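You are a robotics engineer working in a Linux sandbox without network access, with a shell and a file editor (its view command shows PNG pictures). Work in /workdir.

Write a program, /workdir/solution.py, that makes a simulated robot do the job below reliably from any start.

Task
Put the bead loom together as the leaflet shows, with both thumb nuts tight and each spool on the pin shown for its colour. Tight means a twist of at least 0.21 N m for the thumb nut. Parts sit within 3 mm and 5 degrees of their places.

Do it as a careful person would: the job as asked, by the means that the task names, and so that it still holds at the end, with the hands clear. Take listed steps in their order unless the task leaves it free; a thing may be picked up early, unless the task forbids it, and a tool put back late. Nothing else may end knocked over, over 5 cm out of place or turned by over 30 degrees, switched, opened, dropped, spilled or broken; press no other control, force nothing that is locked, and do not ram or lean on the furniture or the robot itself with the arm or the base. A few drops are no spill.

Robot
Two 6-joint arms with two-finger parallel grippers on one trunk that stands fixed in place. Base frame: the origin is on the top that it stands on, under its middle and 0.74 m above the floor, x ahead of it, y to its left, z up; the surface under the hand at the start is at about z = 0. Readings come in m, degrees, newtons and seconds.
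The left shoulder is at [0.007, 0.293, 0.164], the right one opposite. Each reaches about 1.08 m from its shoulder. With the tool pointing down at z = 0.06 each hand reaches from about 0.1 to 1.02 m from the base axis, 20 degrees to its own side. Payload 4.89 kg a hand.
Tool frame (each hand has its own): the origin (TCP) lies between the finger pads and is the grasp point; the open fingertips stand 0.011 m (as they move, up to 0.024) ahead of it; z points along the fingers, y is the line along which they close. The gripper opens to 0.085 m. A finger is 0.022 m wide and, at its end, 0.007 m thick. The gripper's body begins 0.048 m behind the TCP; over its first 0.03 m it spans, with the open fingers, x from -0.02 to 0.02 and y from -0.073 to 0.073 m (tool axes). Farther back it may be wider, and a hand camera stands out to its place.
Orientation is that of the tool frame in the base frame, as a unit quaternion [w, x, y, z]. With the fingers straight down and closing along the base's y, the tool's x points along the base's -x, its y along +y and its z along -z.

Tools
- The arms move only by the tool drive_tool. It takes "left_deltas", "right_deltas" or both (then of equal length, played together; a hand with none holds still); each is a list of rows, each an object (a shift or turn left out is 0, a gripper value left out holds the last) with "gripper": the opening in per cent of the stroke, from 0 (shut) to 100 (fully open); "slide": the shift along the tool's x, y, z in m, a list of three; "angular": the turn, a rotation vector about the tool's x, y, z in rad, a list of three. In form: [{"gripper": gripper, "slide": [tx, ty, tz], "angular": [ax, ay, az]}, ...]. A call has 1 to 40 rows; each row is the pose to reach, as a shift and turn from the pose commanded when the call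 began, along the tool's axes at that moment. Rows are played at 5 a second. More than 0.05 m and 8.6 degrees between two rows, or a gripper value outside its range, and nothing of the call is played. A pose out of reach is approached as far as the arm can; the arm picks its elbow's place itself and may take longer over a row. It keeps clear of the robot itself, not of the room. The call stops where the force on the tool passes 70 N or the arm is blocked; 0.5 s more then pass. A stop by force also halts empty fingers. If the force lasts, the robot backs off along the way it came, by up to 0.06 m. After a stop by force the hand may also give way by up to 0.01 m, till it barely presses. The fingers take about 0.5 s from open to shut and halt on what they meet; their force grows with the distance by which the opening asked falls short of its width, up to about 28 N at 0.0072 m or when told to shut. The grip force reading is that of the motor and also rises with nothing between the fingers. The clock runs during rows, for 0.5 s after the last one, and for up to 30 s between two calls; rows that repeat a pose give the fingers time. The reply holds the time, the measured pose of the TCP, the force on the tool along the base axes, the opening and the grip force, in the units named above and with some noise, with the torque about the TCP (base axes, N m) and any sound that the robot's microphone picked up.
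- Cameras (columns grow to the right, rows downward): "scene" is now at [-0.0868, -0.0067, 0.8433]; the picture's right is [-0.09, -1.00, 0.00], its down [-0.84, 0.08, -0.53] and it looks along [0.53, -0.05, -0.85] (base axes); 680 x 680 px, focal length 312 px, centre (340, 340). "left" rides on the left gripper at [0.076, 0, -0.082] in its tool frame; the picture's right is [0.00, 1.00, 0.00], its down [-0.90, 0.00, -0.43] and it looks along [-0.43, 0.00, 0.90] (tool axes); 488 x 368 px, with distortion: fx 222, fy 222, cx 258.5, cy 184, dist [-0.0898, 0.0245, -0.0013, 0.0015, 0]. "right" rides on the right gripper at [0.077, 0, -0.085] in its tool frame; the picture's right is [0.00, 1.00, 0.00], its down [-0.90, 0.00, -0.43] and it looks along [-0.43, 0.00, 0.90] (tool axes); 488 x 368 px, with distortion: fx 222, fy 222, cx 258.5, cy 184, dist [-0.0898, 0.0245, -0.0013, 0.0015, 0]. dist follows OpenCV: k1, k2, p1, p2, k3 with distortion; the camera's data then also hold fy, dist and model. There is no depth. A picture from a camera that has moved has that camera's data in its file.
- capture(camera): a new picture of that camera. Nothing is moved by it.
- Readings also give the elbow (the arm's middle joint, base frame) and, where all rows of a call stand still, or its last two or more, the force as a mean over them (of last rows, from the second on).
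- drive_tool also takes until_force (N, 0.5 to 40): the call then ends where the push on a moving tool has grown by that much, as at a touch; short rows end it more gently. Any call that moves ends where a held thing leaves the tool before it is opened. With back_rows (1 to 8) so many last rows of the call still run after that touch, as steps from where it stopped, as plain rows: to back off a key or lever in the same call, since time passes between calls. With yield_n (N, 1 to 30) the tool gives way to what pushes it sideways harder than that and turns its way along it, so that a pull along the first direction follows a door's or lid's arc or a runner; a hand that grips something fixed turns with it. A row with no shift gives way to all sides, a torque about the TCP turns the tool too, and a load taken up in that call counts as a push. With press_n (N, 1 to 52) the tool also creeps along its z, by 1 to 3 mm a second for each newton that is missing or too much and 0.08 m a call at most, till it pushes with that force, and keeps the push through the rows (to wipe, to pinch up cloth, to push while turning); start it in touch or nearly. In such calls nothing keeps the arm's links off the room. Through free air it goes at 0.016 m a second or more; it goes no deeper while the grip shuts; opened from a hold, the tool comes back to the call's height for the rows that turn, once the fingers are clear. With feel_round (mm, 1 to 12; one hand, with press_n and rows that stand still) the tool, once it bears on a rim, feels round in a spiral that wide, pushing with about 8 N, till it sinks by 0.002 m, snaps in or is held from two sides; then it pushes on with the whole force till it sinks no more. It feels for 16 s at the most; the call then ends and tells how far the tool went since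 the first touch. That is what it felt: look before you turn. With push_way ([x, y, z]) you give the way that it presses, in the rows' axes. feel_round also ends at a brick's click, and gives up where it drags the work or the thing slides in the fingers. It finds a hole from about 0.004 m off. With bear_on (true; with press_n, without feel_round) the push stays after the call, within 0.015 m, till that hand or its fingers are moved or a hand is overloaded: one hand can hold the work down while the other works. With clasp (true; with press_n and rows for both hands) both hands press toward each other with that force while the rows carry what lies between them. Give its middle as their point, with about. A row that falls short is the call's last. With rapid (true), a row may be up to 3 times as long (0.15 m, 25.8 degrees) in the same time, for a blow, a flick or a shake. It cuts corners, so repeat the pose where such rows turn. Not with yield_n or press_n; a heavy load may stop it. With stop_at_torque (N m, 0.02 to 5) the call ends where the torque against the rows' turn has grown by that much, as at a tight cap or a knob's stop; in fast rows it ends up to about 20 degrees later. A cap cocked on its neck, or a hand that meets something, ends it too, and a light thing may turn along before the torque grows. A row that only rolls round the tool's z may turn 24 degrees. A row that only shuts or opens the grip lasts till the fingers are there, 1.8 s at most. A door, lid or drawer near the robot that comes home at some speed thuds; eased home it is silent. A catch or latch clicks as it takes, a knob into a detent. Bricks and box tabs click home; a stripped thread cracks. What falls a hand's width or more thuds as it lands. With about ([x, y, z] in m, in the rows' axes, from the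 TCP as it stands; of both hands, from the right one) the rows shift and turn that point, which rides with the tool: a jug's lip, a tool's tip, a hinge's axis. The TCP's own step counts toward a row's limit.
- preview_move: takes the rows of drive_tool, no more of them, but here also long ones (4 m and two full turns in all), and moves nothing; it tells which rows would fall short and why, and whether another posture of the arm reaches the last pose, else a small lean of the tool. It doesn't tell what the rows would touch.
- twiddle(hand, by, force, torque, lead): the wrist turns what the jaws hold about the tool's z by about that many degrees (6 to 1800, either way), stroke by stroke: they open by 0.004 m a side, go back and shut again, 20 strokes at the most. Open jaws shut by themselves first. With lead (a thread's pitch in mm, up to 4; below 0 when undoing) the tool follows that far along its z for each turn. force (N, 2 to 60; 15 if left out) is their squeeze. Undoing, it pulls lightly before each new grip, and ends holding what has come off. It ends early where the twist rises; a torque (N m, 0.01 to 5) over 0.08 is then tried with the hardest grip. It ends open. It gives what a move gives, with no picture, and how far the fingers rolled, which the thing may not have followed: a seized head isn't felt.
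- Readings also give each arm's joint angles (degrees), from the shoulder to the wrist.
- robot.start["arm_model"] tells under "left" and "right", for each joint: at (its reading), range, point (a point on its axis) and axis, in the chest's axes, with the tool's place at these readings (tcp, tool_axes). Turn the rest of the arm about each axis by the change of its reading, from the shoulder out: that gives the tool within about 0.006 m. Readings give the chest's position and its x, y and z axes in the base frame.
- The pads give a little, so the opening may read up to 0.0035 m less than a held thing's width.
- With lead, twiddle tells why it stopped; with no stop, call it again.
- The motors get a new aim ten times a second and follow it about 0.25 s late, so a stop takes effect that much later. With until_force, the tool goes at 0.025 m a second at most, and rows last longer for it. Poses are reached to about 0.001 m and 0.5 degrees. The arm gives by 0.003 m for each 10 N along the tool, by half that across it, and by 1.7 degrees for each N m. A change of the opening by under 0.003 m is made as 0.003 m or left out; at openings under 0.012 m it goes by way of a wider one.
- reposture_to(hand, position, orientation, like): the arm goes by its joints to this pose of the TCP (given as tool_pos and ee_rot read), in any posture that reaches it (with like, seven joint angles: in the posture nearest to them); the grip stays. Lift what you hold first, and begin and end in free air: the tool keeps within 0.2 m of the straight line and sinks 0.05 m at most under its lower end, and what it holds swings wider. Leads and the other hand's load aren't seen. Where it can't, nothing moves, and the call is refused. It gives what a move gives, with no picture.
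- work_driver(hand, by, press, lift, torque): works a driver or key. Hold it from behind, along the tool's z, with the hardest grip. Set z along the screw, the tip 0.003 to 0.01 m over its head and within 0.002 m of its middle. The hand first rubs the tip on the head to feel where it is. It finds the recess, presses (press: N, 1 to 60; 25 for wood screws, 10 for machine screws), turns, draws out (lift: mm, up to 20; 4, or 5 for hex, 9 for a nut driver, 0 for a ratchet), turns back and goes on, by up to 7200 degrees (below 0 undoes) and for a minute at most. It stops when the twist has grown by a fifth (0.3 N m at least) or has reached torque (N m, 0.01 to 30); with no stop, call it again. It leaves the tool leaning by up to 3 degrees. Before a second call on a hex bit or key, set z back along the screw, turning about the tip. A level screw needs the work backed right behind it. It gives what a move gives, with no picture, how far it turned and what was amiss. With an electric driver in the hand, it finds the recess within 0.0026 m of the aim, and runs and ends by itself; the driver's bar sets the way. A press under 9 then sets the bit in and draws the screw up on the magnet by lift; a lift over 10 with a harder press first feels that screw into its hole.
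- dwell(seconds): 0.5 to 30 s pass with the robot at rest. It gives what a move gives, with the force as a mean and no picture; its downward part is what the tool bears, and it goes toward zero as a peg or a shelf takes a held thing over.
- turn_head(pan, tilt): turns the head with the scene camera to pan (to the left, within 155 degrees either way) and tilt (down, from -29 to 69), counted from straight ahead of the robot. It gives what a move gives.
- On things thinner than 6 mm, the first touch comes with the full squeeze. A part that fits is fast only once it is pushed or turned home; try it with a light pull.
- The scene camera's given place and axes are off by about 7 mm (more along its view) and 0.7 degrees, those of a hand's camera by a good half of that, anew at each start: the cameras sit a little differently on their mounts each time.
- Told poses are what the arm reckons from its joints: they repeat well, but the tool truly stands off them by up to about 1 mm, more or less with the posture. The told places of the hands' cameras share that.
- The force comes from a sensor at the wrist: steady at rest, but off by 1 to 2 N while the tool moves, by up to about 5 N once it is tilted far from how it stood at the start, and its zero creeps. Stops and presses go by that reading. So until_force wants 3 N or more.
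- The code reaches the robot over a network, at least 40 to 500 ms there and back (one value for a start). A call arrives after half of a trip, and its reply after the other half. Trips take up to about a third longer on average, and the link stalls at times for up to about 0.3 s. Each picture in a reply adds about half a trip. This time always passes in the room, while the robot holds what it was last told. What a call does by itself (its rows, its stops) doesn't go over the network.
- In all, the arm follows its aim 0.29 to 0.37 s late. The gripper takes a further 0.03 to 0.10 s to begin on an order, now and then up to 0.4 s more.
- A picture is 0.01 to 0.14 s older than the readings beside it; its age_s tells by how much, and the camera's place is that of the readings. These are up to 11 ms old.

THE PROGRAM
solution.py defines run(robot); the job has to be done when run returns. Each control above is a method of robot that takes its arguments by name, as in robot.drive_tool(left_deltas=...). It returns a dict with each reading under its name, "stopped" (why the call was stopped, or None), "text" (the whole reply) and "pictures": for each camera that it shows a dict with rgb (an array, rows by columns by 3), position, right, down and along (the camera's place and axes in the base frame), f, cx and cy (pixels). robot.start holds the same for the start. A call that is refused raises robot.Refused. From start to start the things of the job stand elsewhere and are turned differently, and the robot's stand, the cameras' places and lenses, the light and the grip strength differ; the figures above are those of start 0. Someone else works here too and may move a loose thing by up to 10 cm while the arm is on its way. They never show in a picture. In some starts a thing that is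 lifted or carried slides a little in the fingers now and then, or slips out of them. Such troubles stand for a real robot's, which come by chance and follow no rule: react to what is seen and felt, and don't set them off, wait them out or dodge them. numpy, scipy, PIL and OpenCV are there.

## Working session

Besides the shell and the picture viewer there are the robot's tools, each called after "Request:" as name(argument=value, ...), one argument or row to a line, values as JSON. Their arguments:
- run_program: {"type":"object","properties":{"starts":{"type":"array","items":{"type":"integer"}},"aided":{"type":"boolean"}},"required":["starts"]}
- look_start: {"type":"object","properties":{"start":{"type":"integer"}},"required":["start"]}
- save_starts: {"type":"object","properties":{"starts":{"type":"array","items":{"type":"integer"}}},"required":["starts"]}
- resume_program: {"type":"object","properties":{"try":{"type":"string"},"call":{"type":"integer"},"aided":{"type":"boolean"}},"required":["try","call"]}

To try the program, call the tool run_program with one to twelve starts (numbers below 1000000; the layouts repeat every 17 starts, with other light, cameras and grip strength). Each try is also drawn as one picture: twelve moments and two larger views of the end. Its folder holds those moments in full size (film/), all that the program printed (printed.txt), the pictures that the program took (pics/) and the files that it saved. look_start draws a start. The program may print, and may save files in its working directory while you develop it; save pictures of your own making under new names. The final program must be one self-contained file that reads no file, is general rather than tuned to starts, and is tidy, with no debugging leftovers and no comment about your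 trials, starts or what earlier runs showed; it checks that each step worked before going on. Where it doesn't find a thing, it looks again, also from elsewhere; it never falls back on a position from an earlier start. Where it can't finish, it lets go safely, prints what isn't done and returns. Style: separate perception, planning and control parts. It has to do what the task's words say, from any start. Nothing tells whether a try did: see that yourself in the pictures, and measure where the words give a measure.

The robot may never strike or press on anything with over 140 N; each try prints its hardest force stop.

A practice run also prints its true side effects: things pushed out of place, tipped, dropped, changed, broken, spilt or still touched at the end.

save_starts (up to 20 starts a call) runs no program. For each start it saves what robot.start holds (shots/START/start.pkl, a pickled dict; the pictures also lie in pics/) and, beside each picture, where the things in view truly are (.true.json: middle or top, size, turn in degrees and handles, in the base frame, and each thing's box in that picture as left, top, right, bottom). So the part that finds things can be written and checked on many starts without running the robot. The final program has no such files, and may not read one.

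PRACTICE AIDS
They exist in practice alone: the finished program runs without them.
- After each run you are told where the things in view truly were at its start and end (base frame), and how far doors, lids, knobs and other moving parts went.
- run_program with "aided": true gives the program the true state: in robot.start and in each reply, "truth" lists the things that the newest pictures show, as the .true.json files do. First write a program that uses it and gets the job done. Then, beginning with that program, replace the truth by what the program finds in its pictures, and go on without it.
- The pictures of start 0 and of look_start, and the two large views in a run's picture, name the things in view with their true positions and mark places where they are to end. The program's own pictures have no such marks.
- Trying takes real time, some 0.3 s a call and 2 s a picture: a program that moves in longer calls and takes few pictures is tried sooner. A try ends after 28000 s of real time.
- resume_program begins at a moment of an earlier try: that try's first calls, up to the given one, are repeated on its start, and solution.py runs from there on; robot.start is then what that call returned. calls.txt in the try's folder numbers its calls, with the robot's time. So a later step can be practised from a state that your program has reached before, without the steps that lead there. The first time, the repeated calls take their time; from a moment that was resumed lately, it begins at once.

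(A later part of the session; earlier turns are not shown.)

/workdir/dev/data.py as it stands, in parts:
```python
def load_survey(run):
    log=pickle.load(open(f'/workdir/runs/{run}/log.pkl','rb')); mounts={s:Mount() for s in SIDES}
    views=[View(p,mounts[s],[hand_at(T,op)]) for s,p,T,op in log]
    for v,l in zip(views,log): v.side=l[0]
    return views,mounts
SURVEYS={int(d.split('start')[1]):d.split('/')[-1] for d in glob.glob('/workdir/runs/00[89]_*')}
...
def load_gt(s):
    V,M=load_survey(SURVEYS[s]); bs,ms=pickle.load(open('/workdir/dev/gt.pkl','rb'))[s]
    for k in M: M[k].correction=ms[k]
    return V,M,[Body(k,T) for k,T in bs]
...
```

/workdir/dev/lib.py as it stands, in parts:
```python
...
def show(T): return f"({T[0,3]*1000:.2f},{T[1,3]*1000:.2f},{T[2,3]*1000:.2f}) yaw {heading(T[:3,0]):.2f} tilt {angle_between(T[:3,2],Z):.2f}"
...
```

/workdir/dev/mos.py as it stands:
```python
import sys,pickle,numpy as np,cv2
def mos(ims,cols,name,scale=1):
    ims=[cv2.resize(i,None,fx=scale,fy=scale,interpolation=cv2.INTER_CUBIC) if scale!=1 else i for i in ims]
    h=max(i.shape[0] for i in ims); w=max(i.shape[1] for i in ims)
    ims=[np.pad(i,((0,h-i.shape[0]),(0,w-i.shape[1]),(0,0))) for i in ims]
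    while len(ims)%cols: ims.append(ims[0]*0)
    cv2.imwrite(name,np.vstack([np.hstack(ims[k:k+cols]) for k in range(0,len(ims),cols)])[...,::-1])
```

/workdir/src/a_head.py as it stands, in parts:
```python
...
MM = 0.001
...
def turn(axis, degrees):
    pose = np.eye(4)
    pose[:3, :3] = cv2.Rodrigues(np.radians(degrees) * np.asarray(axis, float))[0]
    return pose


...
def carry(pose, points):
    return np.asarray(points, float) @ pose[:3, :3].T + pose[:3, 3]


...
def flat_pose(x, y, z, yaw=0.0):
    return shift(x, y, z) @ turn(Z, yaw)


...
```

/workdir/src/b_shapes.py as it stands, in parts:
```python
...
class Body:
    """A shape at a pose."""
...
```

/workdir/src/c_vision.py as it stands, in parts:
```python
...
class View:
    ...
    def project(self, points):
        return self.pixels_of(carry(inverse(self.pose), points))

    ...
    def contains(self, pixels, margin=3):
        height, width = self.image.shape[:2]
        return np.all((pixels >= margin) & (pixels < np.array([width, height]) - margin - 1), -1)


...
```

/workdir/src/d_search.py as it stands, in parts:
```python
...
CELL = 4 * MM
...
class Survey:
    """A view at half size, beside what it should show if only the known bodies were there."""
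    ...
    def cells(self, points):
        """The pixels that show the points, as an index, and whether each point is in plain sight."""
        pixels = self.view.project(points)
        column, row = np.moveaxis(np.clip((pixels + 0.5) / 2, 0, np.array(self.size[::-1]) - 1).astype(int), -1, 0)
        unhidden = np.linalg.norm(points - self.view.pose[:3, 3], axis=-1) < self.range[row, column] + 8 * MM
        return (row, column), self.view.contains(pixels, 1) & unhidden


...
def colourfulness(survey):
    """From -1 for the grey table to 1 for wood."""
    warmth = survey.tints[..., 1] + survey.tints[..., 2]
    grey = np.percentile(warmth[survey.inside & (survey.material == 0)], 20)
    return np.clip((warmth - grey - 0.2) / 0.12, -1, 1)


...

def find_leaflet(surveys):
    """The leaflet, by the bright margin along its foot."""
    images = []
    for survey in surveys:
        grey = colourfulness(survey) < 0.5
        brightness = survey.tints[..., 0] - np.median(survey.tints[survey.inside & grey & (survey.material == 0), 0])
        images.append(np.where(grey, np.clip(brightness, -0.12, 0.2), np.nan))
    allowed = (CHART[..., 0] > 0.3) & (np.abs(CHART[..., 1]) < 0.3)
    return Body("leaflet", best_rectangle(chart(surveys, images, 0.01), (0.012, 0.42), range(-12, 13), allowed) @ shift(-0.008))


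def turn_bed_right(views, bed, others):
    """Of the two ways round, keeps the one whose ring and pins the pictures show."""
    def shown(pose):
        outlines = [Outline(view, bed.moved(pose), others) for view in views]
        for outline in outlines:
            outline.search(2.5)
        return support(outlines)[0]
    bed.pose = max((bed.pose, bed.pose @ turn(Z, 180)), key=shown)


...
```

```bash
cd /workdir; cat src/e_plan.py src/f_control.py; cat dev/exp5.py dev/expcommon.py; cat dev/build.sh dev/last.sh
```

```text
# ======================================================================================================
# Planning: kinematics, clearance, routes and grasps
# ======================================================================================================

UPPER_ARM, FOREARM, WRIST_OFFSET, WRIST_BACK = 0.425, 0.392, 0.134, 0.242
ELBOW_LIMIT, SPIN_LIMIT = 159.0, 170.0
STROKE = 0.085


def balls(start, end, radius):
    """A link as a row of balls (x, y, z, radius)."""
    count = 2 + int(np.linalg.norm(np.subtract(end, start)) / 0.025)
    return np.linspace([*start, radius], [*end, radius], count)


def ball_gap(first, second):
    return float(np.min(np.linalg.norm(first[:, None, :3] - second[:, :3], axis=2) - first[:, 3:] - second[:, 3]))


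MAST = np.r_[balls((0, 0, 0), (0, 0, 0.12), 0.05), balls((-0.04, 0, 0.15), (-0.07, 0, 0.7), 0.03)]


class Chain:
    """The kinematics of one arm. A posture is the swing, reach and height of the wrist, and its three bends."""

    def __init__(self, shoulder):
        self.shoulder, self.inward = shoulder, -np.sign(shoulder[1])

    def posture(self, pose):
        wrist = carry(pose, (0, 0, -WRIST_BACK)) - self.shoulder
        reach = np.sqrt(max(wrist[0] ** 2 + wrist[1] ** 2 - WRIST_OFFSET ** 2, 0))
        swing = heading(wrist) - heading((reach, self.inward * WRIST_OFFSET))
        bends = Rotation.from_matrix((turn(Z, -swing) @ pose @ turn(Y, 180))[:3, :3]).as_euler("YXZ", degrees=True)
        return np.r_[swing, reach, wrist[2], bends]

    def pose(self, posture):
        swing, reach, height, pitch, roll, spin = posture
        wrist = shift(*self.shoulder) @ turn(Z, swing) @ shift(reach, self.inward * WRIST_OFFSET, height)
        return wrist @ turn(Y, pitch) @ turn(X, roll) @ turn(Z, spin) @ turn(Y, 180) @ shift(0, 0, WRIST_BACK)

    def links(self, pose):
        """The balls of the base with the upper arm, and of the forearm with the wrist; None if out of reach."""
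        swing, reach, height, pitch, _, spin = self.posture(pose)
        across = self.inward * Y
        wrist = np.array([reach, self.inward * WRIST_OFFSET, height])
        corner = wrist - 0.1 * turn(Y, pitch)[:3, 0]
        span = np.hypot(corner[0], corner[2])
        cosine = (span ** 2 - UPPER_ARM ** 2 - FOREARM ** 2) / (2 * UPPER_ARM * FOREARM)
        if not np.cos(np.radians(ELBOW_LIMIT)) < cosine < 0.95 or abs(spin) > SPIN_LIMIT or reach < 0.06:
            return None
        lean = np.arctan2(corner[0], corner[2]) - np.arctan2(FOREARM * np.sqrt(1 - cosine ** 2), UPPER_ARM + FOREARM * cosine)
        elbow = UPPER_ARM * np.array([np.sin(lean), 0, np.cos(lean)])
        plane = shift(*self.shoulder) @ turn(Z, swing)
        flange = carry(inverse(plane) @ pose, (0, 0, -0.16))
        inner = np.r_[balls(-0.16 * Z, 0.02 * Z, 0.062), balls(0.04 * across, 0.158 * across, 0.06),
                      balls(0.138 * across, elbow + 0.138 * across, 0.052)]
        outer = np.r_[balls((elbow + corner - 0.12 * across) / 2, corner - 0.127 * across, 0.04),
                      balls(corner - 0.14 * across, corner, 0.04), balls(corner, wrist, 0.04), balls(wrist, flange, 0.04)]
        return [np.c_[carry(plane, part[:, :3]), part[:, 3]] for part in (inner, outer)]


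def line_of_poses(start, end, step=0.035, swing=7.5):
    """Evenly spaced poses on the straight way from start (left out) to end."""
    change = difference(start, end)
    count = int(np.ceil(max(np.linalg.norm(change[:3]) / step, np.degrees(np.linalg.norm(change[3:])) / swing, 1e-6)))
    return [nudged(start, change * k / count) for k in range(1, count + 1)]


def lean_of(pose):
    """How far the fingers point away from straight down."""
    return angle_between(pose[:3, 2], -Z)


class Space:
    """What one arm has to keep clear of: things, the robot itself, and the limits of the work area."""

    def __init__(self, chain, things, other_arm, limits):
        self.chain, self.things, self.limits = chain, things, limits
        self.fixed = np.concatenate([MAST, *other_arm])

    def without(self, *bodies):
        return Space(self.chain, [t for t in self.things if t not in bodies], [self.fixed[len(MAST):]], self.limits)

    def room(self, body, limit):
        """The gap between a body and the things or the table."""
        limit = min(limit, body.bottom)
        for thing in self.things:
            limit = body.gap(thing, limit)
        return limit

    def elbow_room(self, pose, carried, limit=0.05):
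        """The least gap round the arm's links, and between the robot and the bodies that the arm carries."""
        links = self.chain.links(pose)
        if links is None:
            return -1.0
        inner, outer = links
        robot = np.r_[inner, self.fixed]
        ends = np.r_[outer, np.c_[carry(pose, [(0, 0, 0), (0.09, 0, -0.11)]), (0.03, 0.02)]]
        limit = min(limit, ball_gap(outer, robot), ball_gap(inner, self.fixed),
                    np.min(self.limits[1] - ends[:, :3] - ends[:, 3:]), np.min(ends[:, :3] - ends[:, 3:] - self.limits[0]))
        for body in carried:
            limit = body.shape.gap(carry(inverse(body.pose), robot[:, :3]), limit, robot[:, 3])
        for thing in self.things:
            limit = thing.shape.gap(carry(inverse(thing.pose), outer[:, :3]), limit, outer[:, 3])
        return limit

    def route(self, start, goal, opening, load=None):
        """Poses that lead from start to goal over everything in between, as low as is safe; None if there are none.

        The load is a held body, with its pose in the tool frame.
        """
        def gaps(pose):
            carried = [hand_at(pose, opening)] + ([load.moved(pose @ load.pose)] if load else [])
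            return np.array([min(self.room(body, 0.016) for body in carried), self.elbow_room(pose, carried, 0.03)])

        needed = np.minimum(gaps(start), gaps(goal)) - MM
        first, last = self.chain.posture(start), self.chain.posture(goal)
        count = int(max(np.abs(last - first)[[0, 3, 4, 5]].max() / 10, distance(start, goal) / 0.025)) + 2
        for lift, bend in sorted(itertools.product(np.arange(0, 0.25, 0.02), (0, -0.04, 0.04, -0.08, 0.08, 0.14)),
                                 key=lambda choice: choice[0] + 1.5 * abs(choice[1])):
            floor = min(start[2, 3], goal[2, 3]) + lift
            way = []
            for share in np.linspace(0, 1, count):
                pose = self.chain.pose(first + share * (last - first) + (0, bend * np.sin(np.pi * share), 0, 0, 0, 0))
                pose[2, 3] = max(floor, start[2, 3] + share * (goal[2, 3] - start[2, 3]))
                way.append(pose)
            way = line_of_poses(start, way[0])[:-1] + way + line_of_poses(way[-1], goal)
            if floor < 0.31 and all(np.all(gaps(pose) >= needed) for pose in way[::3] + way[1::3] + way[2::3]):
                return way
        return None


# ======================================================================================================
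# Control
# ======================================================================================================

CAMERA_IN_TOOL = shift(0.0766, 0, -0.085) @ turn(Y, -25.5) @ turn(Z, 90)


class Mishap(Exception):
    """Something did not go as planned; the step can be tried afresh."""


class Link:
    """The robot and its latest readings."""

    def __init__(self, robot):
        self.robot, self.readings = robot, dict(robot.start)

    def call(self, name, **arguments):
        reply = getattr(self.robot, name)(**arguments)
        if name not in ("capture", "preview_move"):
            self.readings.update(reply)
        return reply


def thinned(start, poses, step, swing):
    """As few of the poses as keep the steps between them within a length and an angle."""
    kept, last = [], start
    for pose, following in zip(poses, poses[1:] + [None]):
        if following is None or len(line_of_poses(last, following, step, swing)) > 1:
            kept, last = kept + line_of_poses(last, pose, step, swing), pose
    return kept


class Arm:
    """One arm with its gripper and camera."""

    def __init__(self, link, side):
        self.link, self.side, self.mount = link, side, Mount()
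        shoulder = np.add(link.readings["chest position"], link.readings["arm_model"][side]["point"][0])
        self.chain, self.aim = Chain(shoulder), self.pose

    def reading(self, name):
        return self.link.readings[f"{self.side}_{name}"]

    @property
    def pose(self):
        pose = shift(*self.reading("tool_pos"))
        pose[:3, :3] = Rotation.from_quat(np.roll(self.reading("ee_rot"), -1)).as_matrix()
        return pose

    @property
    def opening(self):
        return self.reading("opening")

    @property
    def force(self):
        return np.array(self.reading("contact_force"))

    @property
    def hand(self):
        return hand_at(self.pose, self.opening)

    def rows(self, poses, openings=None):
        rows = []
        for pose, opening in zip(poses, openings or [None] * len(poses)):
            step = difference(self.aim, pose)
            rows.append({"slide": step[:3].tolist(), "angular": step[3:].tolist()})
            if opening is not None:
                rows[-1]["gripper"] = float(np.clip(100 * opening / STROKE, 0, 100))
        return {f"{self.side}_deltas": rows}

    def play(self, poses, openings=None, **options):
        """Drives through the poses and keeps track of the commanded one. Returns why it was stopped, if it was."""
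        for first in range(0, len(poses), 40):
            way = poses[first:first + 40]
            stopped = self.link.call("drive_tool", **self.rows(way, openings and openings[first:first + 40]), **options)["stopped"]
            if stopped:
                fine = [p for a, b in zip([self.aim] + way, way) for p in [a] + line_of_poses(a, b, 0.2 * MM, 0.2)]
                way = [min(fine, key=lambda p: np.linalg.norm(difference(p, self.pose) * (1, 1, 1, 0.1, 0.1, 0.1)))]
            astray = np.linalg.norm(difference(way[-1], self.pose) * (1, 1, 1, 0.1, 0.1, 0.1)) > 5 * MM
            self.aim = self.pose if astray else way[-1]
            if stopped or astray:
                return stopped or "fell short"
        return None

    def slide(self, pose, opening=None, step=0.035, **options):
        poses = line_of_poses(self.aim, pose, step) + [pose]
        return self.play(poses, [opening] * len(poses), **options)

    def grip(self, opening):
        self.link.call("drive_tool", **{f"{self.side}_deltas": [{"gripper": float(np.clip(100 * opening / STROKE, 0, 100))}]})

    def reaches(self, poses):
        """Whether the robot itself finds the way through the poses open."""
        reply = self.link.call("preview_move", **self.rows(poses))
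        return not any("fall short" in key for key in reply)

    def look(self):
        picture = self.link.call("capture", camera=self.side)["pictures"][self.side]
        return View(picture, self.mount, [self.hand])
def st(*a): pass
def run(robot):
    link=Link(robot); arms=[Arm(link,s) for s in SIDES]; L,R=arms
    LIM=np.array([(-.15,-.58,-1),(.56,.58,.66)])
    unknown=[Body('leaflet',shift(.36,y,0)) for y in(-.1,.1)]+[Body('slab',np.eye(4),Shape(50).box((0,600),(-600,600),(0,90),'table'))]
    def go(a,T):
        o=R if a is L else L
        sp=Space(a.chain,unknown,o.chain.links(o.pose),LIM)
        way=sp.route(a.aim,T,a.opening)
        r=a.play(thinned(a.aim,way,.08,20)+[T],rapid=True); st(a,'go',r)
    log=[]
    def look(a):
        pic=link.call('capture',camera=a.side)['pictures'][a.side]
        log.append((a.side,pic,a.pose,a.opening))
    for a in arms:
        T=a.aim.copy(); T[0,3]=min(T[0,3],.39); T[2,3]=max(T[2,3],.29); st(a,'back',a.slide(T,step=.045))
    go(R,hand_pose((.36,-.38,.28),0))
    go(L,eye((.50,0,.08),.33,0,20)); look(L)
    for a,sg in((L,1),(R,-1)):
        views=[((.28,.05),.35,0),((.29,.33),.30,75),((.31,.31),.26,10),((.26,.10),.30,-85),((.26,.31),.29,-145)]
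        if a is R: views=[views[i] for i in (2,1,0,3,4)]
        for t,dd,yaw in views:
            go(a,eye((t[0],t[1]*sg,0),dd,yaw*sg,-8)); look(a)
        if a is L: go(a,hand_pose((.36,.38*sg,.28),-90*sg))
    pickle.dump(log,open('log.pkl','wb'))

    rng=np.random.default_rng(int(abs(L.pose[0,3])*1e7+abs(R.pose[1,3])*1e6+link.readings['clock']*100)); prev=[]
    for a,sg in((R,-1),(L,1)):
        o=R if a is L else L
        go(a,hand_pose((.36,.36*sg,.22),0))
        for k in range(14):
            if k<11:
                phi=np.radians(rng.uniform(-70,25))*sg; rho=.11; tilt=rng.choice([0,15,30,45]); az=np.degrees(phi)+rng.uniform(-30,30)
                p=np.array([.06+rho*np.cos(phi),.42*sg+rho*np.sin(phi),.04])
                T=shift(*p)@turn(Z,az)@turn(Y,tilt)@turn(Z,-az)@hand_pose((0,0,0),az+rng.choice([0,180,90,-90,rng.uniform(-180,180)]))
                T0=shift(.14*np.cos(phi),.14*np.sin(phi),0)@T
            else:
                T=hand_pose((.06,-sg*rng.uniform(0,.22),.08),rng.uniform(-120,120)); T0=shift(.2,0,0)@T
            if a.chain.links(T0) is None: continue
            q0,q1=a.chain.posture(a.aim),a.chain.posture(T0)
            way=[a.chain.pose(q0+(q1-q0)*t) for t in np.linspace(0,1,9)[1:]]+line_of_poses(T0,T,.007)
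            r=link.call('preview_move',**a.rows(way)); prev.append((a.side,way,r['text'],o.pose))
        go(a,hand_pose((.36,.38*sg,.28),0))
    pickle.dump(prev,open('prev.pkl','wb'))

import pickle
np.set_printoptions(precision=2,suppress=True,linewidth=200)
def show(T): return f"({T[0,3]*1000:.2f},{T[1,3]*1000:.2f},{T[2,3]*1000:.2f}) yaw {heading(T[:3,0]):.2f} tilt {angle_between(T[:3,2],Z):.2f}"
def st(a,tag='',r=None):
    d=a.pose[:3,3]-a.aim[:3,3]
    print('%.0f'%a.link.readings['clock'],tag,a.side,a.pose[:3,3]*1000,'yaw %.1f'%heading(-a.pose[:3,0]),'err',d*1000,np.degrees(difference(a.aim,a.pose)[3:]),'F',a.force,'T',a.reading('torque'),'op %.1f'%(a.opening*1000),a.reading('grasp_force'),r and r[:90])
def truth(link,side,name):
    r=link.call('capture',camera=side)
    return [(t['centre'],t['yaw'],t['tilt']) for t in r['truth'] if t['name']==name]
def eye(target,dist,yaw,pitch):
    T=hand_pose((0,0,0),yaw,pitch); C=T@CAMERA_IN_TOOL
    return shift(*(np.array(target)-dist*C[:3,2]-C[:3,3]))@T
REST=spread((8,8,.2),(.1,.1,5))

ARM_MODEL={'left': {'at': [29.55, 9.25, 0.0, 92.87, 102.16, 90.02, 29.59], 'range': [[-170.0, 170.0], [-95.0, 112.0], [0.0, 0.0], [2.0, 164.0], [-66.0, 273.0], [-170.0, 170.0], [-175.0, 175.0]], 'point': [[0.06, 0.42, 0.0], [-0.0081, 0.3, 0.0], [-0.0081, 0.3, 0.0], [0.1159, 0.3802, 0.4195], [0.4494, 0.1912, 0.3373], [0.3867, 0.0807, 0.3373], [0.4738, 0.0314, 0.2374]], 'axis': [[0.0, 0.0, -1.0], [0.4932, 0.8699, 0.0], [0.0, 0.0, 0.0], [0.4932, 0.8699, 0.0], [-0.4932, -0.8699, 0.0], [0.8699, -0.4932, 0.0009], [-0.001, 0.0001, 1.0]], 'slides': [False, False, False, False, False, False, False], 'tcp': [0.474, 0.0314, 0.0953], 'tool_axes': [[-1.0, -0.0006, -0.001], [-0.0006, 1.0, -0.0001], [0.001, -0.0001, -1.0]]}, 'right': {'at': [-24.02, -13.69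, 0.0, 102.12, 88.4, 89.99, -24.03], 'range': [[-170.0, 170.0], [-95.0, 112.0], [0.0, 0.0], [2.0, 164.0], [-66.0, 273.0], [-170.0, 170.0], [-175.0, 175.0]], 'point': [[0.06, -0.42, 0.0], [0.1162, -0.294, 0.0], [0.1162, -0.294, 0.0], [-0.0291, -0.3726, 0.413], [0.3289, -0.5322, 0.4238], [0.3806, -0.4162, 0.4238], [0.4719, -0.4569, 0.3237]], 'axis': [[0.0, 0.0, 1.0], [0.4071, 0.9134, 0.0], [0.0, 0.0, 0.0], [0.4071, 0.9134, 0.0], [-0.4071, -0.9134, 0.0], [-0.9134, 0.4071, 0.0003], [-0.0002, 0.0003, -1.0]], 'slides': [False, False, False, False, False, False, False], 'tcp': [0.4718, -0.4568, 0.1817], 'tool_axes': [[-1.0, -0.0001, 0.0002], [-0.0001, 1.0, 0.0003], [-0.0002, 0.0003, -1.0]]}}
def resume(robot):
    link=Link(robot); link.readings.setdefault('arm_model',ARM_MODEL)
    return link,Arm(link,'left'),Arm(link,'right')
#!/bin/bash
# build.sh [extra file appended]
cd /workdir; cat src/*.py $@ > solution.py; python3 -c "import ast;ast.parse(open('/workdir/solution.py').read())" && wc -l solution.py
#!/bin/bash
cd /workdir; cat $(ls -d runs/* | tail -1)/printed.txt
```

```bash
cd /workdir; cat dev/lib.py dev/data.py; cat /tmp/t8.py
```

```text
import sys,glob,pickle,json,time,os
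sys.path.insert(0,'/workdir/dev')
from mos import mos
for f in sorted(glob.glob('/workdir/src/*.py')): exec(compile(open(f).read(),f,'exec'))
np.set_printoptions(precision=4,suppress=True,linewidth=200)
def qpose(p,q):
    T=shift(*p); T[:3,:3]=Rotation.from_quat([q[1],q[2],q[3],q[0]]).as_matrix(); return T
def overlay(view,outlines,S=3,crop=None,flip=True,gain=1.0):
    im=cv2.resize(np.clip(view.image*gain,0,255).astype(np.uint8),None,fx=S,fy=S,interpolation=cv2.INTER_CUBIC)
    allp=[]
    for o in outlines:
        if o.view is not view: continue
        px=view.project(carry(o.body.pose,o.points)); allp.append(px); m=o.misses()
        for p,q,e in zip(px,o.quality,m):
            cv2.circle(im,tuple(np.round(((p+.5)*S-.5)*8).astype(int)),8,(0,255,0) if q>.4 and abs(e)<1.3 else (255,0,255),-1,cv2.LINE_AA,3)
    if crop and allp:
        a=np.concatenate(allp); c=(a.max(0)+a.min(0))/2*S
        x0=int(np.clip(c[0]-crop[0]/2,0,im.shape[1]-crop[0])); y0=int(np.clip(c[1]-crop[1]/2,0,im.shape[0]-crop[1]))
        im=im[y0:y0+crop[1],x0:x0+crop[0]]
    elif crop: im=im[:crop[1],:crop[0]]
    return np.ascontiguousarray(im[::-1,::-1]) if flip else im
def ortho(view,T,us,vs,S=8,gain=1.3,grid=10):
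    """image of plane z=0 of T; us, vs ranges in mm"""
    u=np.arange(us[0],us[1],1/S); v=np.arange(vs[1],vs[0],-1/S)
    U,V=np.meshgrid(u,v); P=carry(T,np.stack([U,V,0*U],-1)*MM)
    px=view.project(P).astype(np.float32)
    im=np.clip(255*(np.clip(cv2.remap(view.image,px[...,0],px[...,1],cv2.INTER_CUBIC),0,255)/255)**(1/gain),0,255).astype(np.uint8)
    ov=im.copy()
    for a in range(int(np.ceil(us[0]/grid))*grid,int(us[1])+1,grid):
        x=int(round((a-us[0])*S)); cv2.line(ov,(x,0),(x,im.shape[0]),(0,255,255),1); cv2.putText(im,str(a),(x+2,12),0,.42,(0,0,255),1);cv2.putText(ov,str(a),(x+2,12),0,.42,(0,0,255),1)
    for a in range(int(np.ceil(vs[0]/grid))*grid,int(vs[1])+1,grid):
        y=int(round((vs[1]-a)*S)); cv2.line(ov,(0,y),(im.shape[1],y),(0,255,255),1); cv2.putText(im,str(a),(2,y-2),0,.42,(0,0,255),1);cv2.putText(ov,str(a),(2,y-2),0,.42,(0,0,255),1)
    return cv2.addWeighted(im,.6,ov,.4,0)
def show(T): return f"({T[0,3]*1000:.2f},{T[1,3]*1000:.2f},{T[2,3]*1000:.2f}) yaw {heading(T[:3,0]):.2f} tilt {angle_between(T[:3,2],Z):.2f}"
def showm(m):
    d=difference(np.eye(4),m.correction); return f"{d[:3]*1000} mm {np.degrees(d[3:])} deg"
def load_survey(run):
    log=pickle.load(open(f'/workdir/runs/{run}/log.pkl','rb')); mounts={s:Mount() for s in SIDES}
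    views=[View(p,mounts[s],[hand_at(T,op)]) for s,p,T,op in log]
    for v,l in zip(views,log): v.side=l[0]
    return views,mounts
SURVEYS={int(d.split('start')[1]):d.split('/')[-1] for d in glob.glob('/workdir/runs/00[89]_*')}
def truth_body(t,side_colour=None):
    c=np.array(t['centre']); n=t['name']; yaw=t['yaw']; z0=t['foot_top_z'][0]
    if n=='loom bed': return Body('bed',flat_pose(c[0],c[1],0,yaw))
    if n=='parts board': return Body('board',flat_pose(c[0],c[1],0,yaw))
    if n=='leaflet': return Body('leaflet',flat_pose(c[0],c[1],0,yaw+90)@shift(-.0965)) if c[2]<.3 else None
    if n=='end frame': return Body('frame',flat_pose(c[0],c[1],c[2]-.035,yaw))
    if n=='warp roller': return Body('roller',flat_pose(*c,yaw))
    if n=='spring comb': return Body('comb',flat_pose(c[0],c[1],c[2]-.016,yaw))
    if n=='bead dish': return Body('dish',flat_pose(c[0],c[1],c[2]-.01,yaw))
    if n=='thumb nut': return Body('nut',flat_pose(*c,0)@turn(X,t['tilt'])@shift(0,0,-.008))
    if n=='thread spool': return Body('blue' if c[1]>0 else 'red',flat_pose(*c,0)@turn(Y,0 if t['tilt']<45 else 90)@turn(X,0 if t['tilt']<45 else 90)@turn(Y,0 if t['tilt']<45 else 0))
def layout_truth(s):
    out=[]
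    for f in glob.glob(f'/workdir/shots/{s}/pics/*.true.json')+glob.glob(f'/workdir/shots/{s+17}/pics/*.true.json')+glob.glob(f'/workdir/shots/{s+34}/pics/*.true.json'):
        d=json.load(open(f))
        for t in (d if isinstance(d,list) else d['things']):
            if not any(u['name']==t['name'] and np.linalg.norm(np.subtract(u['centre'],t['centre']))<.01 for u in out): out.append(t)
    out+=EXTRA.get(s,[])
    return [b for b in map(truth_body,out) if b]
def _t(n,c,yaw=0): return dict(name=n,centre=c,yaw=yaw,tilt=0,foot_top_z=[0,0])
EXTRA={0:[_t('thread spool',[.223,-.335,.027]),_t('bead dish',[.213,-.393,.019])],4:[_t('thread spool',[.184,.46,.027])],6:[_t('thread spool',[.226,-.353,.027]),_t('bead dish',[.229,-.422,.019])],
 8:[_t('thumb nut',[.25,-.305,.017])],11:[_t('thread spool',[.215,-.318,.027]),_t('bead dish',[.229,-.422,.019])]}
BOARDS={0:(.295,.29,-90),7:(.245,.29,-90),12:(.295,.29,-90),15:(.295,.24,-90),6:(.295,.29,-90),9:(.295,.39,-90),10:(.393,.238,-89),14:(.295,.24,-90),16:(.295,.34,-90),13:(.295,.29,-90)}
for _s,_b in BOARDS.items(): EXTRA.setdefault(_s,[]).append(_t('parts board',[_b[0],_b[1],.009],_b[2]))
def dedupe(bs):
    out=[]
    for b in bs:
        if not any(o.kind==b.kind and distance(o.pose,b.pose)<.01 for o in out): out.append(b)
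    return out
def load_gt(s):
    V,M=load_survey(SURVEYS[s]); bs,ms=pickle.load(open('/workdir/dev/gt.pkl','rb'))[s]
    for k in M: M[k].correction=ms[k]
    return V,M,[Body(k,T) for k,T in bs]
def edge_report(outlines,kind,minn=60):
    """per-edge offsets (mm, body axes) that would cancel the misses"""
    sh=SHAPES[kind]; P=sh.edge_points; T=sh.edge_tangents
    brk=np.r_[0,np.cumsum((np.linalg.norm(np.diff(P,axis=0),axis=1)>sh.spacing*MM*2.2)|(np.sum(T[1:]*T[:-1],1)<.8))]
    from scipy.spatial import cKDTree
    tree=cKDTree(P); acc={}
    for o in outlines:
        if o.body.kind!=kind: continue
        d,i=tree.query(o.points); m=o.misses(); J=o.slopes()[0][:,:3]*MM; w=o.quality/(1+(m/.8)**2)**2
        for k in range(len(m)):
            if o.quality[k]<.3: continue
            if d[k]<1e-6:
                e=brk[i[k]]; pts=P[brk==e]; t=T[brk==e]
                if np.abs(t@t[0]).min()<.9:
                    c=pts.mean(0); ax=unit(np.cross(t[0],t[2])); ax*=np.sign(ax.sum()); row=[J[k]@unit(o.points[k]-c),J[k]@ax,0]; key=('rim',*np.round(c/MM,1),round(np.linalg.norm(pts[0]-c)/MM,1))
                else: row=J[k]; key=('edge',*np.round(pts.mean(0)/MM,1),'xyz'[np.argmax(np.abs(t[0]))])
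            else:
                rs=sh.round_sides; q=o.points[k]-rs[:,:3]; j=np.argmin(np.abs(np.linalg.norm(q,axis=1)-rs[:,6])+np.abs(np.sum(q*rs[:,3:6],1)))
                row=[J[k]@unit(q[j]),0,0]; key=('side',round(rs[j,6]/MM,1))
            acc.setdefault(key,[]).append((*row,m[k],w[k]))
    for key in sorted(acc,key=str):
        a=np.array(acc[key])
        if len(a)<minn: continue
        A=a[:,:3]; x=-np.linalg.solve(A.T@(a[:,4:]*A)+3*np.eye(3),A.T@(a[:,4]*a[:,3]))
        print('  ',kind,' '.join(str(k) for k in key),len(a),np.round(x,2))
exec(open('/workdir/dev/lib.py').read()); exec(open('/workdir/dev/data.py').read())
def shoulder(side,T):
    ch=Chain(np.array([.06,.42 if side=='left' else -.42,.164]))
    return Body('shoulder',flat_pose(*ch.shoulder[:2],0,ch.posture(T)[0]+90-90*ch.inward))
for s in map(int,sys.argv[1:]):
    _,_,G=load_gt(s); V,M=load_survey(SURVEYS[s])
    for v in V: v.blockers.append(shoulder(v.side,v.blockers[0].pose))
    t=time.time()
    S=[Survey(v,[]) for v in V]; boards=find_boards(S); bed=find_bed(S,boards); leaf=find_leaflet(S)
    def err(b):
        g=min((g for g in G if g.kind==b.kind),key=lambda g:np.linalg.norm(g.middle-b.middle)); ax=1 if b.kind=='roller' else 2
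        e=angle_between(g.pose[:3,ax],b.pose[:3,ax]); y=wrap(heading(g.pose[:3,0])-heading(b.pose[:3,0]))
        if b.kind in('roller','red','blue'): e=min(e,180-e)
        if b.kind in('comb','board'): y=wrap(2*y)/2
        return '%s %.1f/%.0f%s'%(b.kind,np.linalg.norm(g.middle-b.middle)*1000,e,'/%.0f'%y if b.kind in('bed','board','frame','comb','leaflet') else '')
    print(s,'coarse',[err(b) for b in boards+[bed,leaf]],'%.1fs'%(time.time()-t))
    K=boards+[bed,leaf]
    fit(V,[loosened(b,LYING) for b in boards+[bed]],K,list(M.values()),reaches=(12,10,6,4)); turn_bed_right(V,bed,K[:2])
    fit(V,[loosened(leaf,spread((10,20,.1),(.05,.05,3)))],K,reaches=(14,10,6,4))
    fit(V,[loosened(b,LYING) for b in K],K,list(M.values()),reaches=(4,2.5,1.5,1.5))
    print('   fine',[err(b) for b in K],'%.1fs'%(time.time()-t))
    S=[Survey(v,K) for v in V]
    for k in ('frame','frame','roller','roller','comb','comb','red','blue','dish','nut','nut'):
        t1=time.time(); b=find_part(k,S,K)
        if b is None: print('   none',k); continue
        print('    ',err(b),b.info,'%.1fs'%(time.time()-t1)); K.append(b)
        for x in S: x.add([b])
```

View /workdir/start0/pics/000_scene.png

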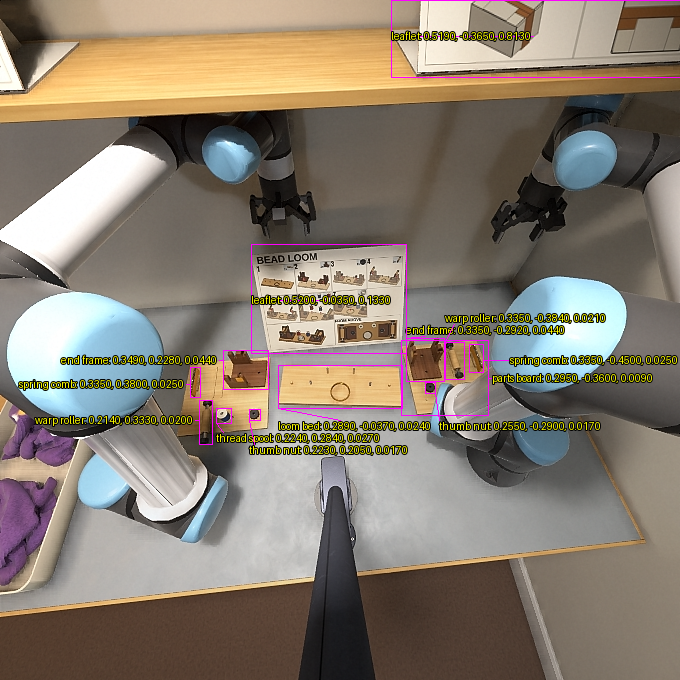

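```bash
cd /workdir; cat > /tmp/t9.py <<'EOF'
exec(open('/workdir/dev/lib.py').read()); exec(open('/workdir/dev/data.py').read())
ims=[]
for s in map(int,sys.argv[1:]):
    V,M,G=load_gt(s)
    ims.append(np.clip(V[0].image,0,255).astype(np.uint8)[::-1,::-1])
    l=[g for g in G if g.kind=='leaflet'][0]; print(s,show(l.pose))
rows=[np.hstack(ims[i:i+3]) for i in range(0,len(ims),3)]
cv2.imwrite('/tmp/a.png',np.vstack(rows)[...,::-1])
EOF
python3 /tmp/t9.py 0 4 12 7 9 15; python3 - <<'EOF'
exec(open('/workdir/dev/lib.py').read()); exec(open('/workdir/dev/data.py').read())
for s in sorted(SURVEYS):
    V,M,G=load_gt(s)
    print(s,[show(g.pose) for g in G if g.kind in('leaflet','bed')])
EOF
```

```text
0 (423.81,-35.05,-0.19) yaw 0.10 tilt 0.33
4 (373.72,65.83,0.65) yaw -0.20 tilt 0.55
12 (429.58,-54.31,0.84) yaw 0.29 tilt 0.40
7 (384.83,-23.65,0.47) yaw 0.10 tilt 0.04
9 (424.34,64.75,0.25) yaw 0.05 tilt 0.38
15 (429.49,-102.11,0.61) yaw 0.82 tilt 0.14
0 ['(289.16,-37.12,-0.19) yaw -96.78 tilt 0.10', '(423.81,-35.05,-0.19) yaw 0.10 tilt 0.33']
1 ['(222.52,-25.76,-0.16) yaw -82.31 tilt 0.06', '(429.03,-35.79,-0.26) yaw -0.18 tilt 0.69']
2 ['(270.09,10.13,-0.18) yaw -110.07 tilt 0.03', '(481.74,8.34,0.53) yaw 0.41 tilt 0.51']
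3 ['(281.59,17.06,-0.07) yaw -53.17 tilt 0.06', '(478.59,-22.02,1.47) yaw -0.58 tilt 0.21']
4 ['(171.07,65.82,-0.09) yaw 104.49 tilt 0.03', '(373.72,65.83,0.65) yaw -0.20 tilt 0.55']
5 ['(329.47,-44.71,-0.11) yaw -85.64 tilt 0.11', '(521.63,-35.26,3.83) yaw 0.13 tilt 1.16']
6 ['(266.95,-26.57,-0.19) yaw -94.43 tilt 0.05', '(431.72,-34.78,-0.16) yaw 1.37 tilt 0.30']
7 ['(232.64,-36.16,-0.18) yaw -87.52 tilt 0.02', '(384.83,-23.65,0.47) yaw 0.10 tilt 0.04']
8 ['(281.72,-73.48,-0.09) yaw -88.98 tilt 0.05', '(477.44,-79.26,3.50) yaw 0.54 tilt 0.78']
9 ['(270.75,52.51,-0.14) yaw -84.10 tilt 0.07', '(424.34,64.75,0.25) yaw 0.05 tilt 0.38']
10 ['(321.30,-95.49,-0.05) yaw 94.22 tilt 0.05', '(522.35,-35.01,5.18) yaw -1.49 tilt 1.59']
11 ['(237.67,-39.24,-0.20) yaw -93.62 tilt 0.02', '(428.33,-70.31,-0.03) yaw 1.98 tilt 0.21']
12 ['(255.00,-24.62,-0.18) yaw 102.76 tilt 0.01', '(429.58,-54.31,0.84) yaw 0.29 tilt 0.40']
14 ['(254.61,-81.63,-0.21) yaw -92.57 tilt 0.04', '(427.36,-87.07,0.35) yaw 1.88 tilt 0.35']
15 ['(240.43,-103.66,-0.02) yaw -129.83 tilt 0.11', '(429.49,-102.11,0.61) yaw 0.82 tilt 0.14']
16 ['(233.87,21.61,-0.17) yaw -83.69 tilt 0.02', '(428.38,14.45,-0.39) yaw 0.36 tilt 0.30']
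```

View /tmp/a.png

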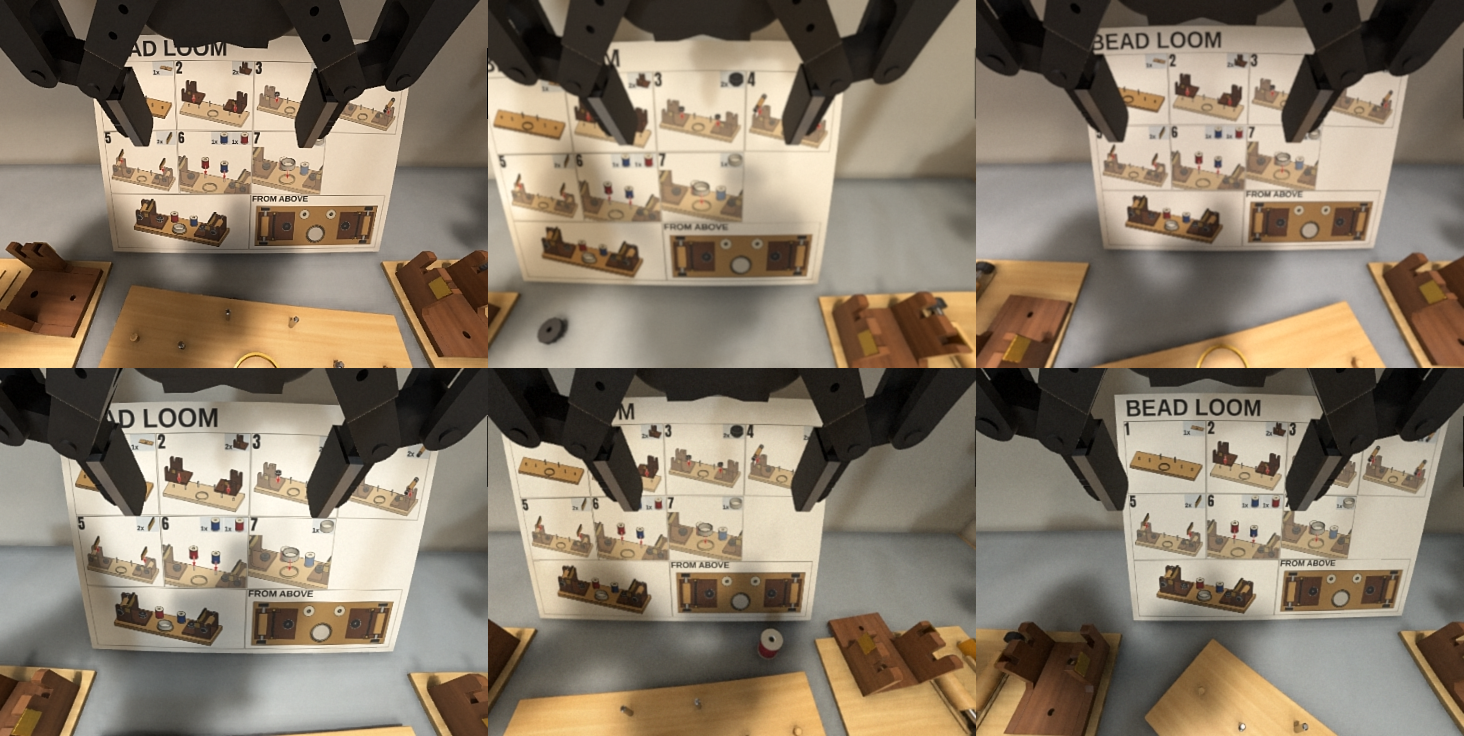

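```bash
cd /workdir; python3 - <<'EOF'
import re
p='src/d_search.py'; s=open(p).read()
a=s.index('def find_leaflet'); b=s.index('def turn_bed_right')
s=s[:a]+'''def on_leaflet(across, up):
    """Points of the leaflet's printed face: across from its middle towards the viewer's right, and up from its foot."""
    across, up = np.broadcast_arrays(across, up)
    return np.stack([0.5 * up, -across, 6.5 * MM + 0.865 * up], -1)


def find_leaflet(surveys):
    """The leaflet, by its white margin along the foot and up both sides."""
    along, up = np.linspace(-0.2, 0.2, 16), np.linspace(0.01, 0.12, 16)
    inside = np.array([on_leaflet(along, 0.004), on_leaflet(-0.205, up), on_leaflet(0.205, up)])
    outside = np.array([on_leaflet(along, -0.007), on_leaflet(-0.217, up), on_leaflet(0.217, up)])
    shifts = np.stack(np.meshgrid(np.arange(0.3, 0.62, CELL), np.arange(-0.2, 0.2, 1.5 * CELL), [0.0]), -1).reshape(-1, 1, 1, 3)
    best = -np.inf, None
    for yaw in range(-6, 7, 2):
        total, count = 0.0, 4.0
        for survey in surveys:
            if survey.view.contains(survey.view.project(np.array([0.45, 0.0, 0.0]))):
                (inner, inner_seen), (outer, outer_seen) = (survey.cells(carry(turn(Z, yaw), p) + shifts) for p in (inside, outside))
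                step = np.tanh((survey.tints[..., 0][inner] - survey.tints[..., 0][outer]) / 0.06)
                step = np.where(colourfulness(survey)[inner] < 0.9, step, np.minimum(step, 0))
                total, count = total + np.sum(step * inner_seen * outer_seen, 2), count + np.sum(inner_seen & outer_seen, 2)
        scores = (total / count) @ (2, 1, 1)
        best = max(best, (scores.max(), flat_pose(*shifts[scores.argmax(), 0, 0], yaw)), key=lambda entry: entry[0])
    print(best[0])
    return Body("leaflet", best[1])


'''+s[b:]
open(p,'w').write(s)
EOF
cat > /tmp/t10.py <<'EOF'
exec(open('/workdir/dev/lib.py').read()); exec(open('/workdir/dev/data.py').read())
for s in sorted(SURVEYS):
    _,_,G=load_gt(s); V,M=load_survey(SURVEYS[s])
    S=[Survey(v,[]) for v in V]; t=time.time(); l=find_leaflet(S)
    g=[g for g in G if g.kind=='leaflet'][0]; print(s,show(l.pose),show(g.pose),'%.1f'%(time.time()-t))
EOF
python3 /tmp/t10.py
```

```text
2.708808705739702
0 (424.00,-38.00,0.00) yaw 0.00 tilt 0.00 (423.81,-35.05,-0.19) yaw 0.10 tilt 0.33 2.5
3.1861334754127593
1 (436.00,-38.00,0.00) yaw 0.00 tilt 0.00 (429.03,-35.79,-0.26) yaw -0.18 tilt 0.69 2.6
3.261099842016211
2 (480.00,4.00,0.00) yaw 2.00 tilt 0.00 (481.74,8.34,0.53) yaw 0.41 tilt 0.51 2.4
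2.5188335653102563
3 (484.00,-20.00,0.00) yaw -2.00 tilt 0.00 (478.59,-22.02,1.47) yaw -0.58 tilt 0.21 2.4
2.6860603678898674
4 (376.00,70.00,0.00) yaw 0.00 tilt 0.00 (373.72,65.83,0.65) yaw -0.20 tilt 0.55 2.5
3.301515606432109
5 (528.00,-38.00,0.00) yaw 0.00 tilt 0.00 (521.63,-35.26,3.83) yaw 0.13 tilt 1.16 2.4
2.821880343037878
6 (432.00,-32.00,0.00) yaw 0.00 tilt 0.00 (431.72,-34.78,-0.16) yaw 1.37 tilt 0.30 2.5
2.640317650912591
7 (384.00,-26.00,0.00) yaw 0.00 tilt 0.00 (384.83,-23.65,0.47) yaw 0.10 tilt 0.04 2.5
3.443358187608316
8 (484.00,-80.00,0.00) yaw 0.00 tilt 0.00 (477.44,-79.26,3.50) yaw 0.54 tilt 0.78 2.4
3.587268469839385
9 (428.00,64.00,0.00) yaw 0.00 tilt 0.00 (424.34,64.75,0.25) yaw 0.05 tilt 0.38 2.5
2.616764415040168
10 (528.00,-32.00,0.00) yaw -2.00 tilt 0.00 (522.35,-35.01,5.18) yaw -1.49 tilt 1.59 2.4
2.980519769691196
11 (428.00,-68.00,0.00) yaw 2.00 tilt 0.00 (428.33,-70.31,-0.03) yaw 1.98 tilt 0.21 2.3
3.536289068857829
12 (432.00,-56.00,0.00) yaw 0.00 tilt 0.00 (429.58,-54.31,0.84) yaw 0.29 tilt 0.40 2.4
3.5045323770719574
14 (428.00,-86.00,0.00) yaw 2.00 tilt 0.00 (427.36,-87.07,0.35) yaw 1.88 tilt 0.35 2.3
3.548843917125954
15 (432.00,-104.00,0.00) yaw 0.00 tilt 0.00 (429.49,-102.11,0.61) yaw 0.82 tilt 0.14 2.3
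2.84717040144562
16 (428.00,16.00,0.00) yaw 0.00 tilt 0.00 (428.38,14.45,-0.39) yaw 0.36 tilt 0.30 2.3
```

```bash
cd /workdir; sed -i '/    print(best\[0\])/d' src/d_search.py; (python3 /tmp/t8.py 0 1 2 3 4 5 6 7 > /tmp/o1.txt 2>&1 &  python3 /tmp/t8.py 8 9 10 11 12 14 15 16 > /tmp/o2.txt 2>&1; wait); cat /tmp/o1.txt /tmp/o2.txt | awk '/coarse/{next} /fine/{print; next} {split($2,a,"/"); if (a[1]>2.0 || a[2]>4 || a[3]>3 || a[3]<-3) print}'
```

```text
   fine ['board 0.1/0/0', 'board 0.1/0/-0', 'bed 0.1/0/-0', 'leaflet 0.6/0/0'] 6.3s
   fine ['board 0.1/0/0', 'board 0.1/0/-0', 'bed 0.1/0/-0', 'leaflet 1.5/1/-0'] 5.2s
     blue 388.4/89 [(116, np.float64(0.34), 0.07), (110, np.float64(0.26), 0.09), (18, np.float64(0.05), 0.08)] 1.7s
   fine ['board 0.2/0/0', 'board 0.1/0/0', 'bed 0.3/0/0', 'leaflet 1.5/1/-0'] 5.7s
     nut 309.4/13 [(804, np.float64(0.89), 0.39), (783, np.float64(0.89), 0.41), (691, np.float64(0.83), 0.38)] 1.3s
   fine ['board 0.5/0/0', 'board 0.2/0/0', 'bed 0.1/0/-0', 'leaflet 1.9/0/0'] 6.7s
     comb 2.0/9/1 [(1994, np.float64(0.44), 0.71), (2025, np.float64(0.44), 0.72), (1859, np.float64(0.55), 0.66)] 10.0s
     blue 374.7/90 [(140, np.float64(0.47), 0.07), (5, np.float64(0.01), 0.11), (-39, np.float64(-0.38), 0.06)] 1.4s
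     dish 3.1/10 [(2485, np.float64(0.47), 0.64), (2315, np.float64(0.49), 0.64), (2440, np.float64(0.5), 0.6)] 2.1s
   fine ['board 0.1/0/0', 'board 0.2/0/0', 'bed 0.2/0/0', 'leaflet 1.6/1/-0'] 6.0s
     roller 300.3/8 [(291, np.float64(0.23), 0.24), (194, np.float64(0.27), 0.23), (202, np.float64(0.28), 0.27)] 2.8s
   fine ['board 0.2/0/-0', 'board 0.2/0/0', 'bed 0.2/0/0', 'leaflet 1.7/1/-0'] 7.8s
     frame 9.3/0/-0 [(21502, np.float64(0.79), 0.62), (17983, np.float64(0.71), 0.53), (14185, np.float64(0.73), 0.42)] 14.1s
     frame 3.7/2/0 [(21701, np.float64(0.76), 0.61), (17983, np.float64(0.71), 0.53), (14185, np.float64(0.73), 0.42)] 12.5s
     comb 11.9/2/-2 [(1749, np.float64(0.67), 0.59), (561, np.float64(0.43), 0.29), (1679, np.float64(0.52), 0.68)] 8.3s
   fine ['board 0.1/0/0', 'board 0.1/0/-0', 'bed 0.1/0/-0', 'leaflet 0.5/0/0'] 6.7s
   fine ['board 0.1/0/0', 'board 0.2/0/0', 'bed 0.1/0/0', 'leaflet 0.5/0/-0'] 5.2s
     comb 3.0/2/0 [(3030, np.float64(0.63), 0.77), (3007, np.float64(0.63), 0.77), (3002, np.float64(0.63), 0.77)] 7.8s
     dish 9.1/86 [(1271, np.float64(0.45), 0.5), (1280, np.float64(0.53), 0.54), (1155, np.float64(0.47), 0.5)] 1.5s
   fine ['board 0.0/0/0', 'board 0.1/0/-0', 'bed 0.1/0/-0', 'leaflet 2.2/1/0'] 6.8s
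   fine ['board 0.1/0/0', 'board 0.1/0/-0', 'bed 0.1/0/0', 'leaflet 1.1/0/-0'] 5.5s
     roller 87.9/52 [(291, np.float64(0.18), 0.18), (95, np.float64(0.1), 0.19), (251, np.float64(0.13), 0.24)] 3.4s
     nut 256.1/164 [(912, np.float64(0.95), 0.4), (966, np.float64(0.88), 0.48), (701, np.float64(0.94), 0.35)] 1.5s
   fine ['board 0.2/0/0', 'board 0.2/0/0', 'bed 0.1/0/-0', 'leaflet 3.1/2/-1'] 5.4s
     frame 7.2/4/2 [(20394, np.float64(0.77), 0.54), (8638, np.float64(0.63), 0.28), (15430, np.float64(0.69), 0.53)] 10.8s
     frame 10.2/0/-0 [(15430, np.float64(0.69), 0.53), (15402, np.float64(0.69), 0.53), (8307, np.float64(0.52), 0.39)] 11.9s
     roller 161.3/53 [(230, np.float64(0.11), 0.19), (65, np.float64(0.31), 0.14), (67, np.float64(0.36), 0.15)] 2.6s
     comb 14.1/2/-3 [(1215, np.float64(0.56), 0.61), (1281, np.float64(0.65), 0.55), (1268, np.float64(0.65), 0.55)] 4.3s
     dish 1.3/5 [(1711, np.float64(0.42), 0.58), (1555, np.float64(0.43), 0.58), (1366, np.float64(0.46), 0.51)] 1.0s
     nut 348.8/16 [(846, np.float64(0.87), 0.35), (775, np.float64(0.88), 0.34), (756, np.float64(0.91), 0.41)] 0.9s
   fine ['board 0.1/0/-0', 'board 0.1/0/0', 'bed 0.1/0/0', 'leaflet 0.5/0/0'] 6.0s
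     comb 4.2/1/-0 [(2087, np.float64(0.51), 0.67), (2097, np.float64(0.51), 0.68), (2046, np.float64(0.5), 0.67)] 7.2s
     comb 4.6/2/1 [(2084, np.float64(0.56), 0.69), (2197, np.float64(0.6), 0.68), (2082, np.float64(0.56), 0.69)] 6.9s
   fine ['board 0.0/0/0', 'board 0.1/0/0', 'bed 0.0/0/-0', 'leaflet 1.4/0/0'] 5.6s
     frame 10.3/0/-0 [(19967, np.float64(0.62), 0.59), (19956, np.float64(0.62), 0.59), (8185, np.float64(0.6), 0.25)] 14.7s
     dish 4.3/83 [(1323, np.float64(0.53), 0.4), (1279, np.float64(0.42), 0.48), (1462, np.float64(0.6), 0.49)] 1.9s
     nut 6.8/89 [(2087, np.float64(0.77), 0.72), (2003, np.float64(0.74), 0.76), (1475, np.float64(0.82), 0.63)] 1.4s
     nut 256.5/65 [(765, np.float64(0.92), 0.33), (1030, np.float64(0.92), 0.47), (823, np.float64(0.91), 0.38)] 1.1s
   fine ['board 0.0/0/0', 'board 0.1/0/-0', 'bed 0.0/0/-0', 'leaflet 1.2/0/0'] 5.9s
     roller 376.0/47 [(133, np.float64(0.39), 0.13), (96, np.float64(0.31), 0.17), (99, np.float64(0.1), 0.16)] 4.4s
     dish 1051.9/4 [(187, np.float64(0.87), 0.07), (52, np.float64(0.66), 0.02), (148, np.float64(0.81), 0.05)] 1.2s
   fine ['board 0.1/0/0', 'board 0.0/0/-0', 'bed 0.1/0/0', 'leaflet 0.4/0/0'] 6.1s
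     dish 1058.1/97 [(524, np.float64(0.88), 0.16), (525, np.float64(0.88), 0.16), (113, np.float64(0.55), 0.04)] 0.9s
   fine ['board 0.0/0/0', 'board 0.1/0/0', 'bed 0.2/0/0', 'leaflet 0.5/0/0'] 5.3s
     dish 2.6/1 [(2997, np.float64(0.58), 0.63), (2691, np.float64(0.58), 0.63), (2988, np.float64(0.58), 0.63)] 1.7s
     nut 266.6/11 [(1024, np.float64(0.93), 0.45), (947, np.float64(0.87), 0.46), (1124, np.float64(0.91), 0.51)] 1.2s
```

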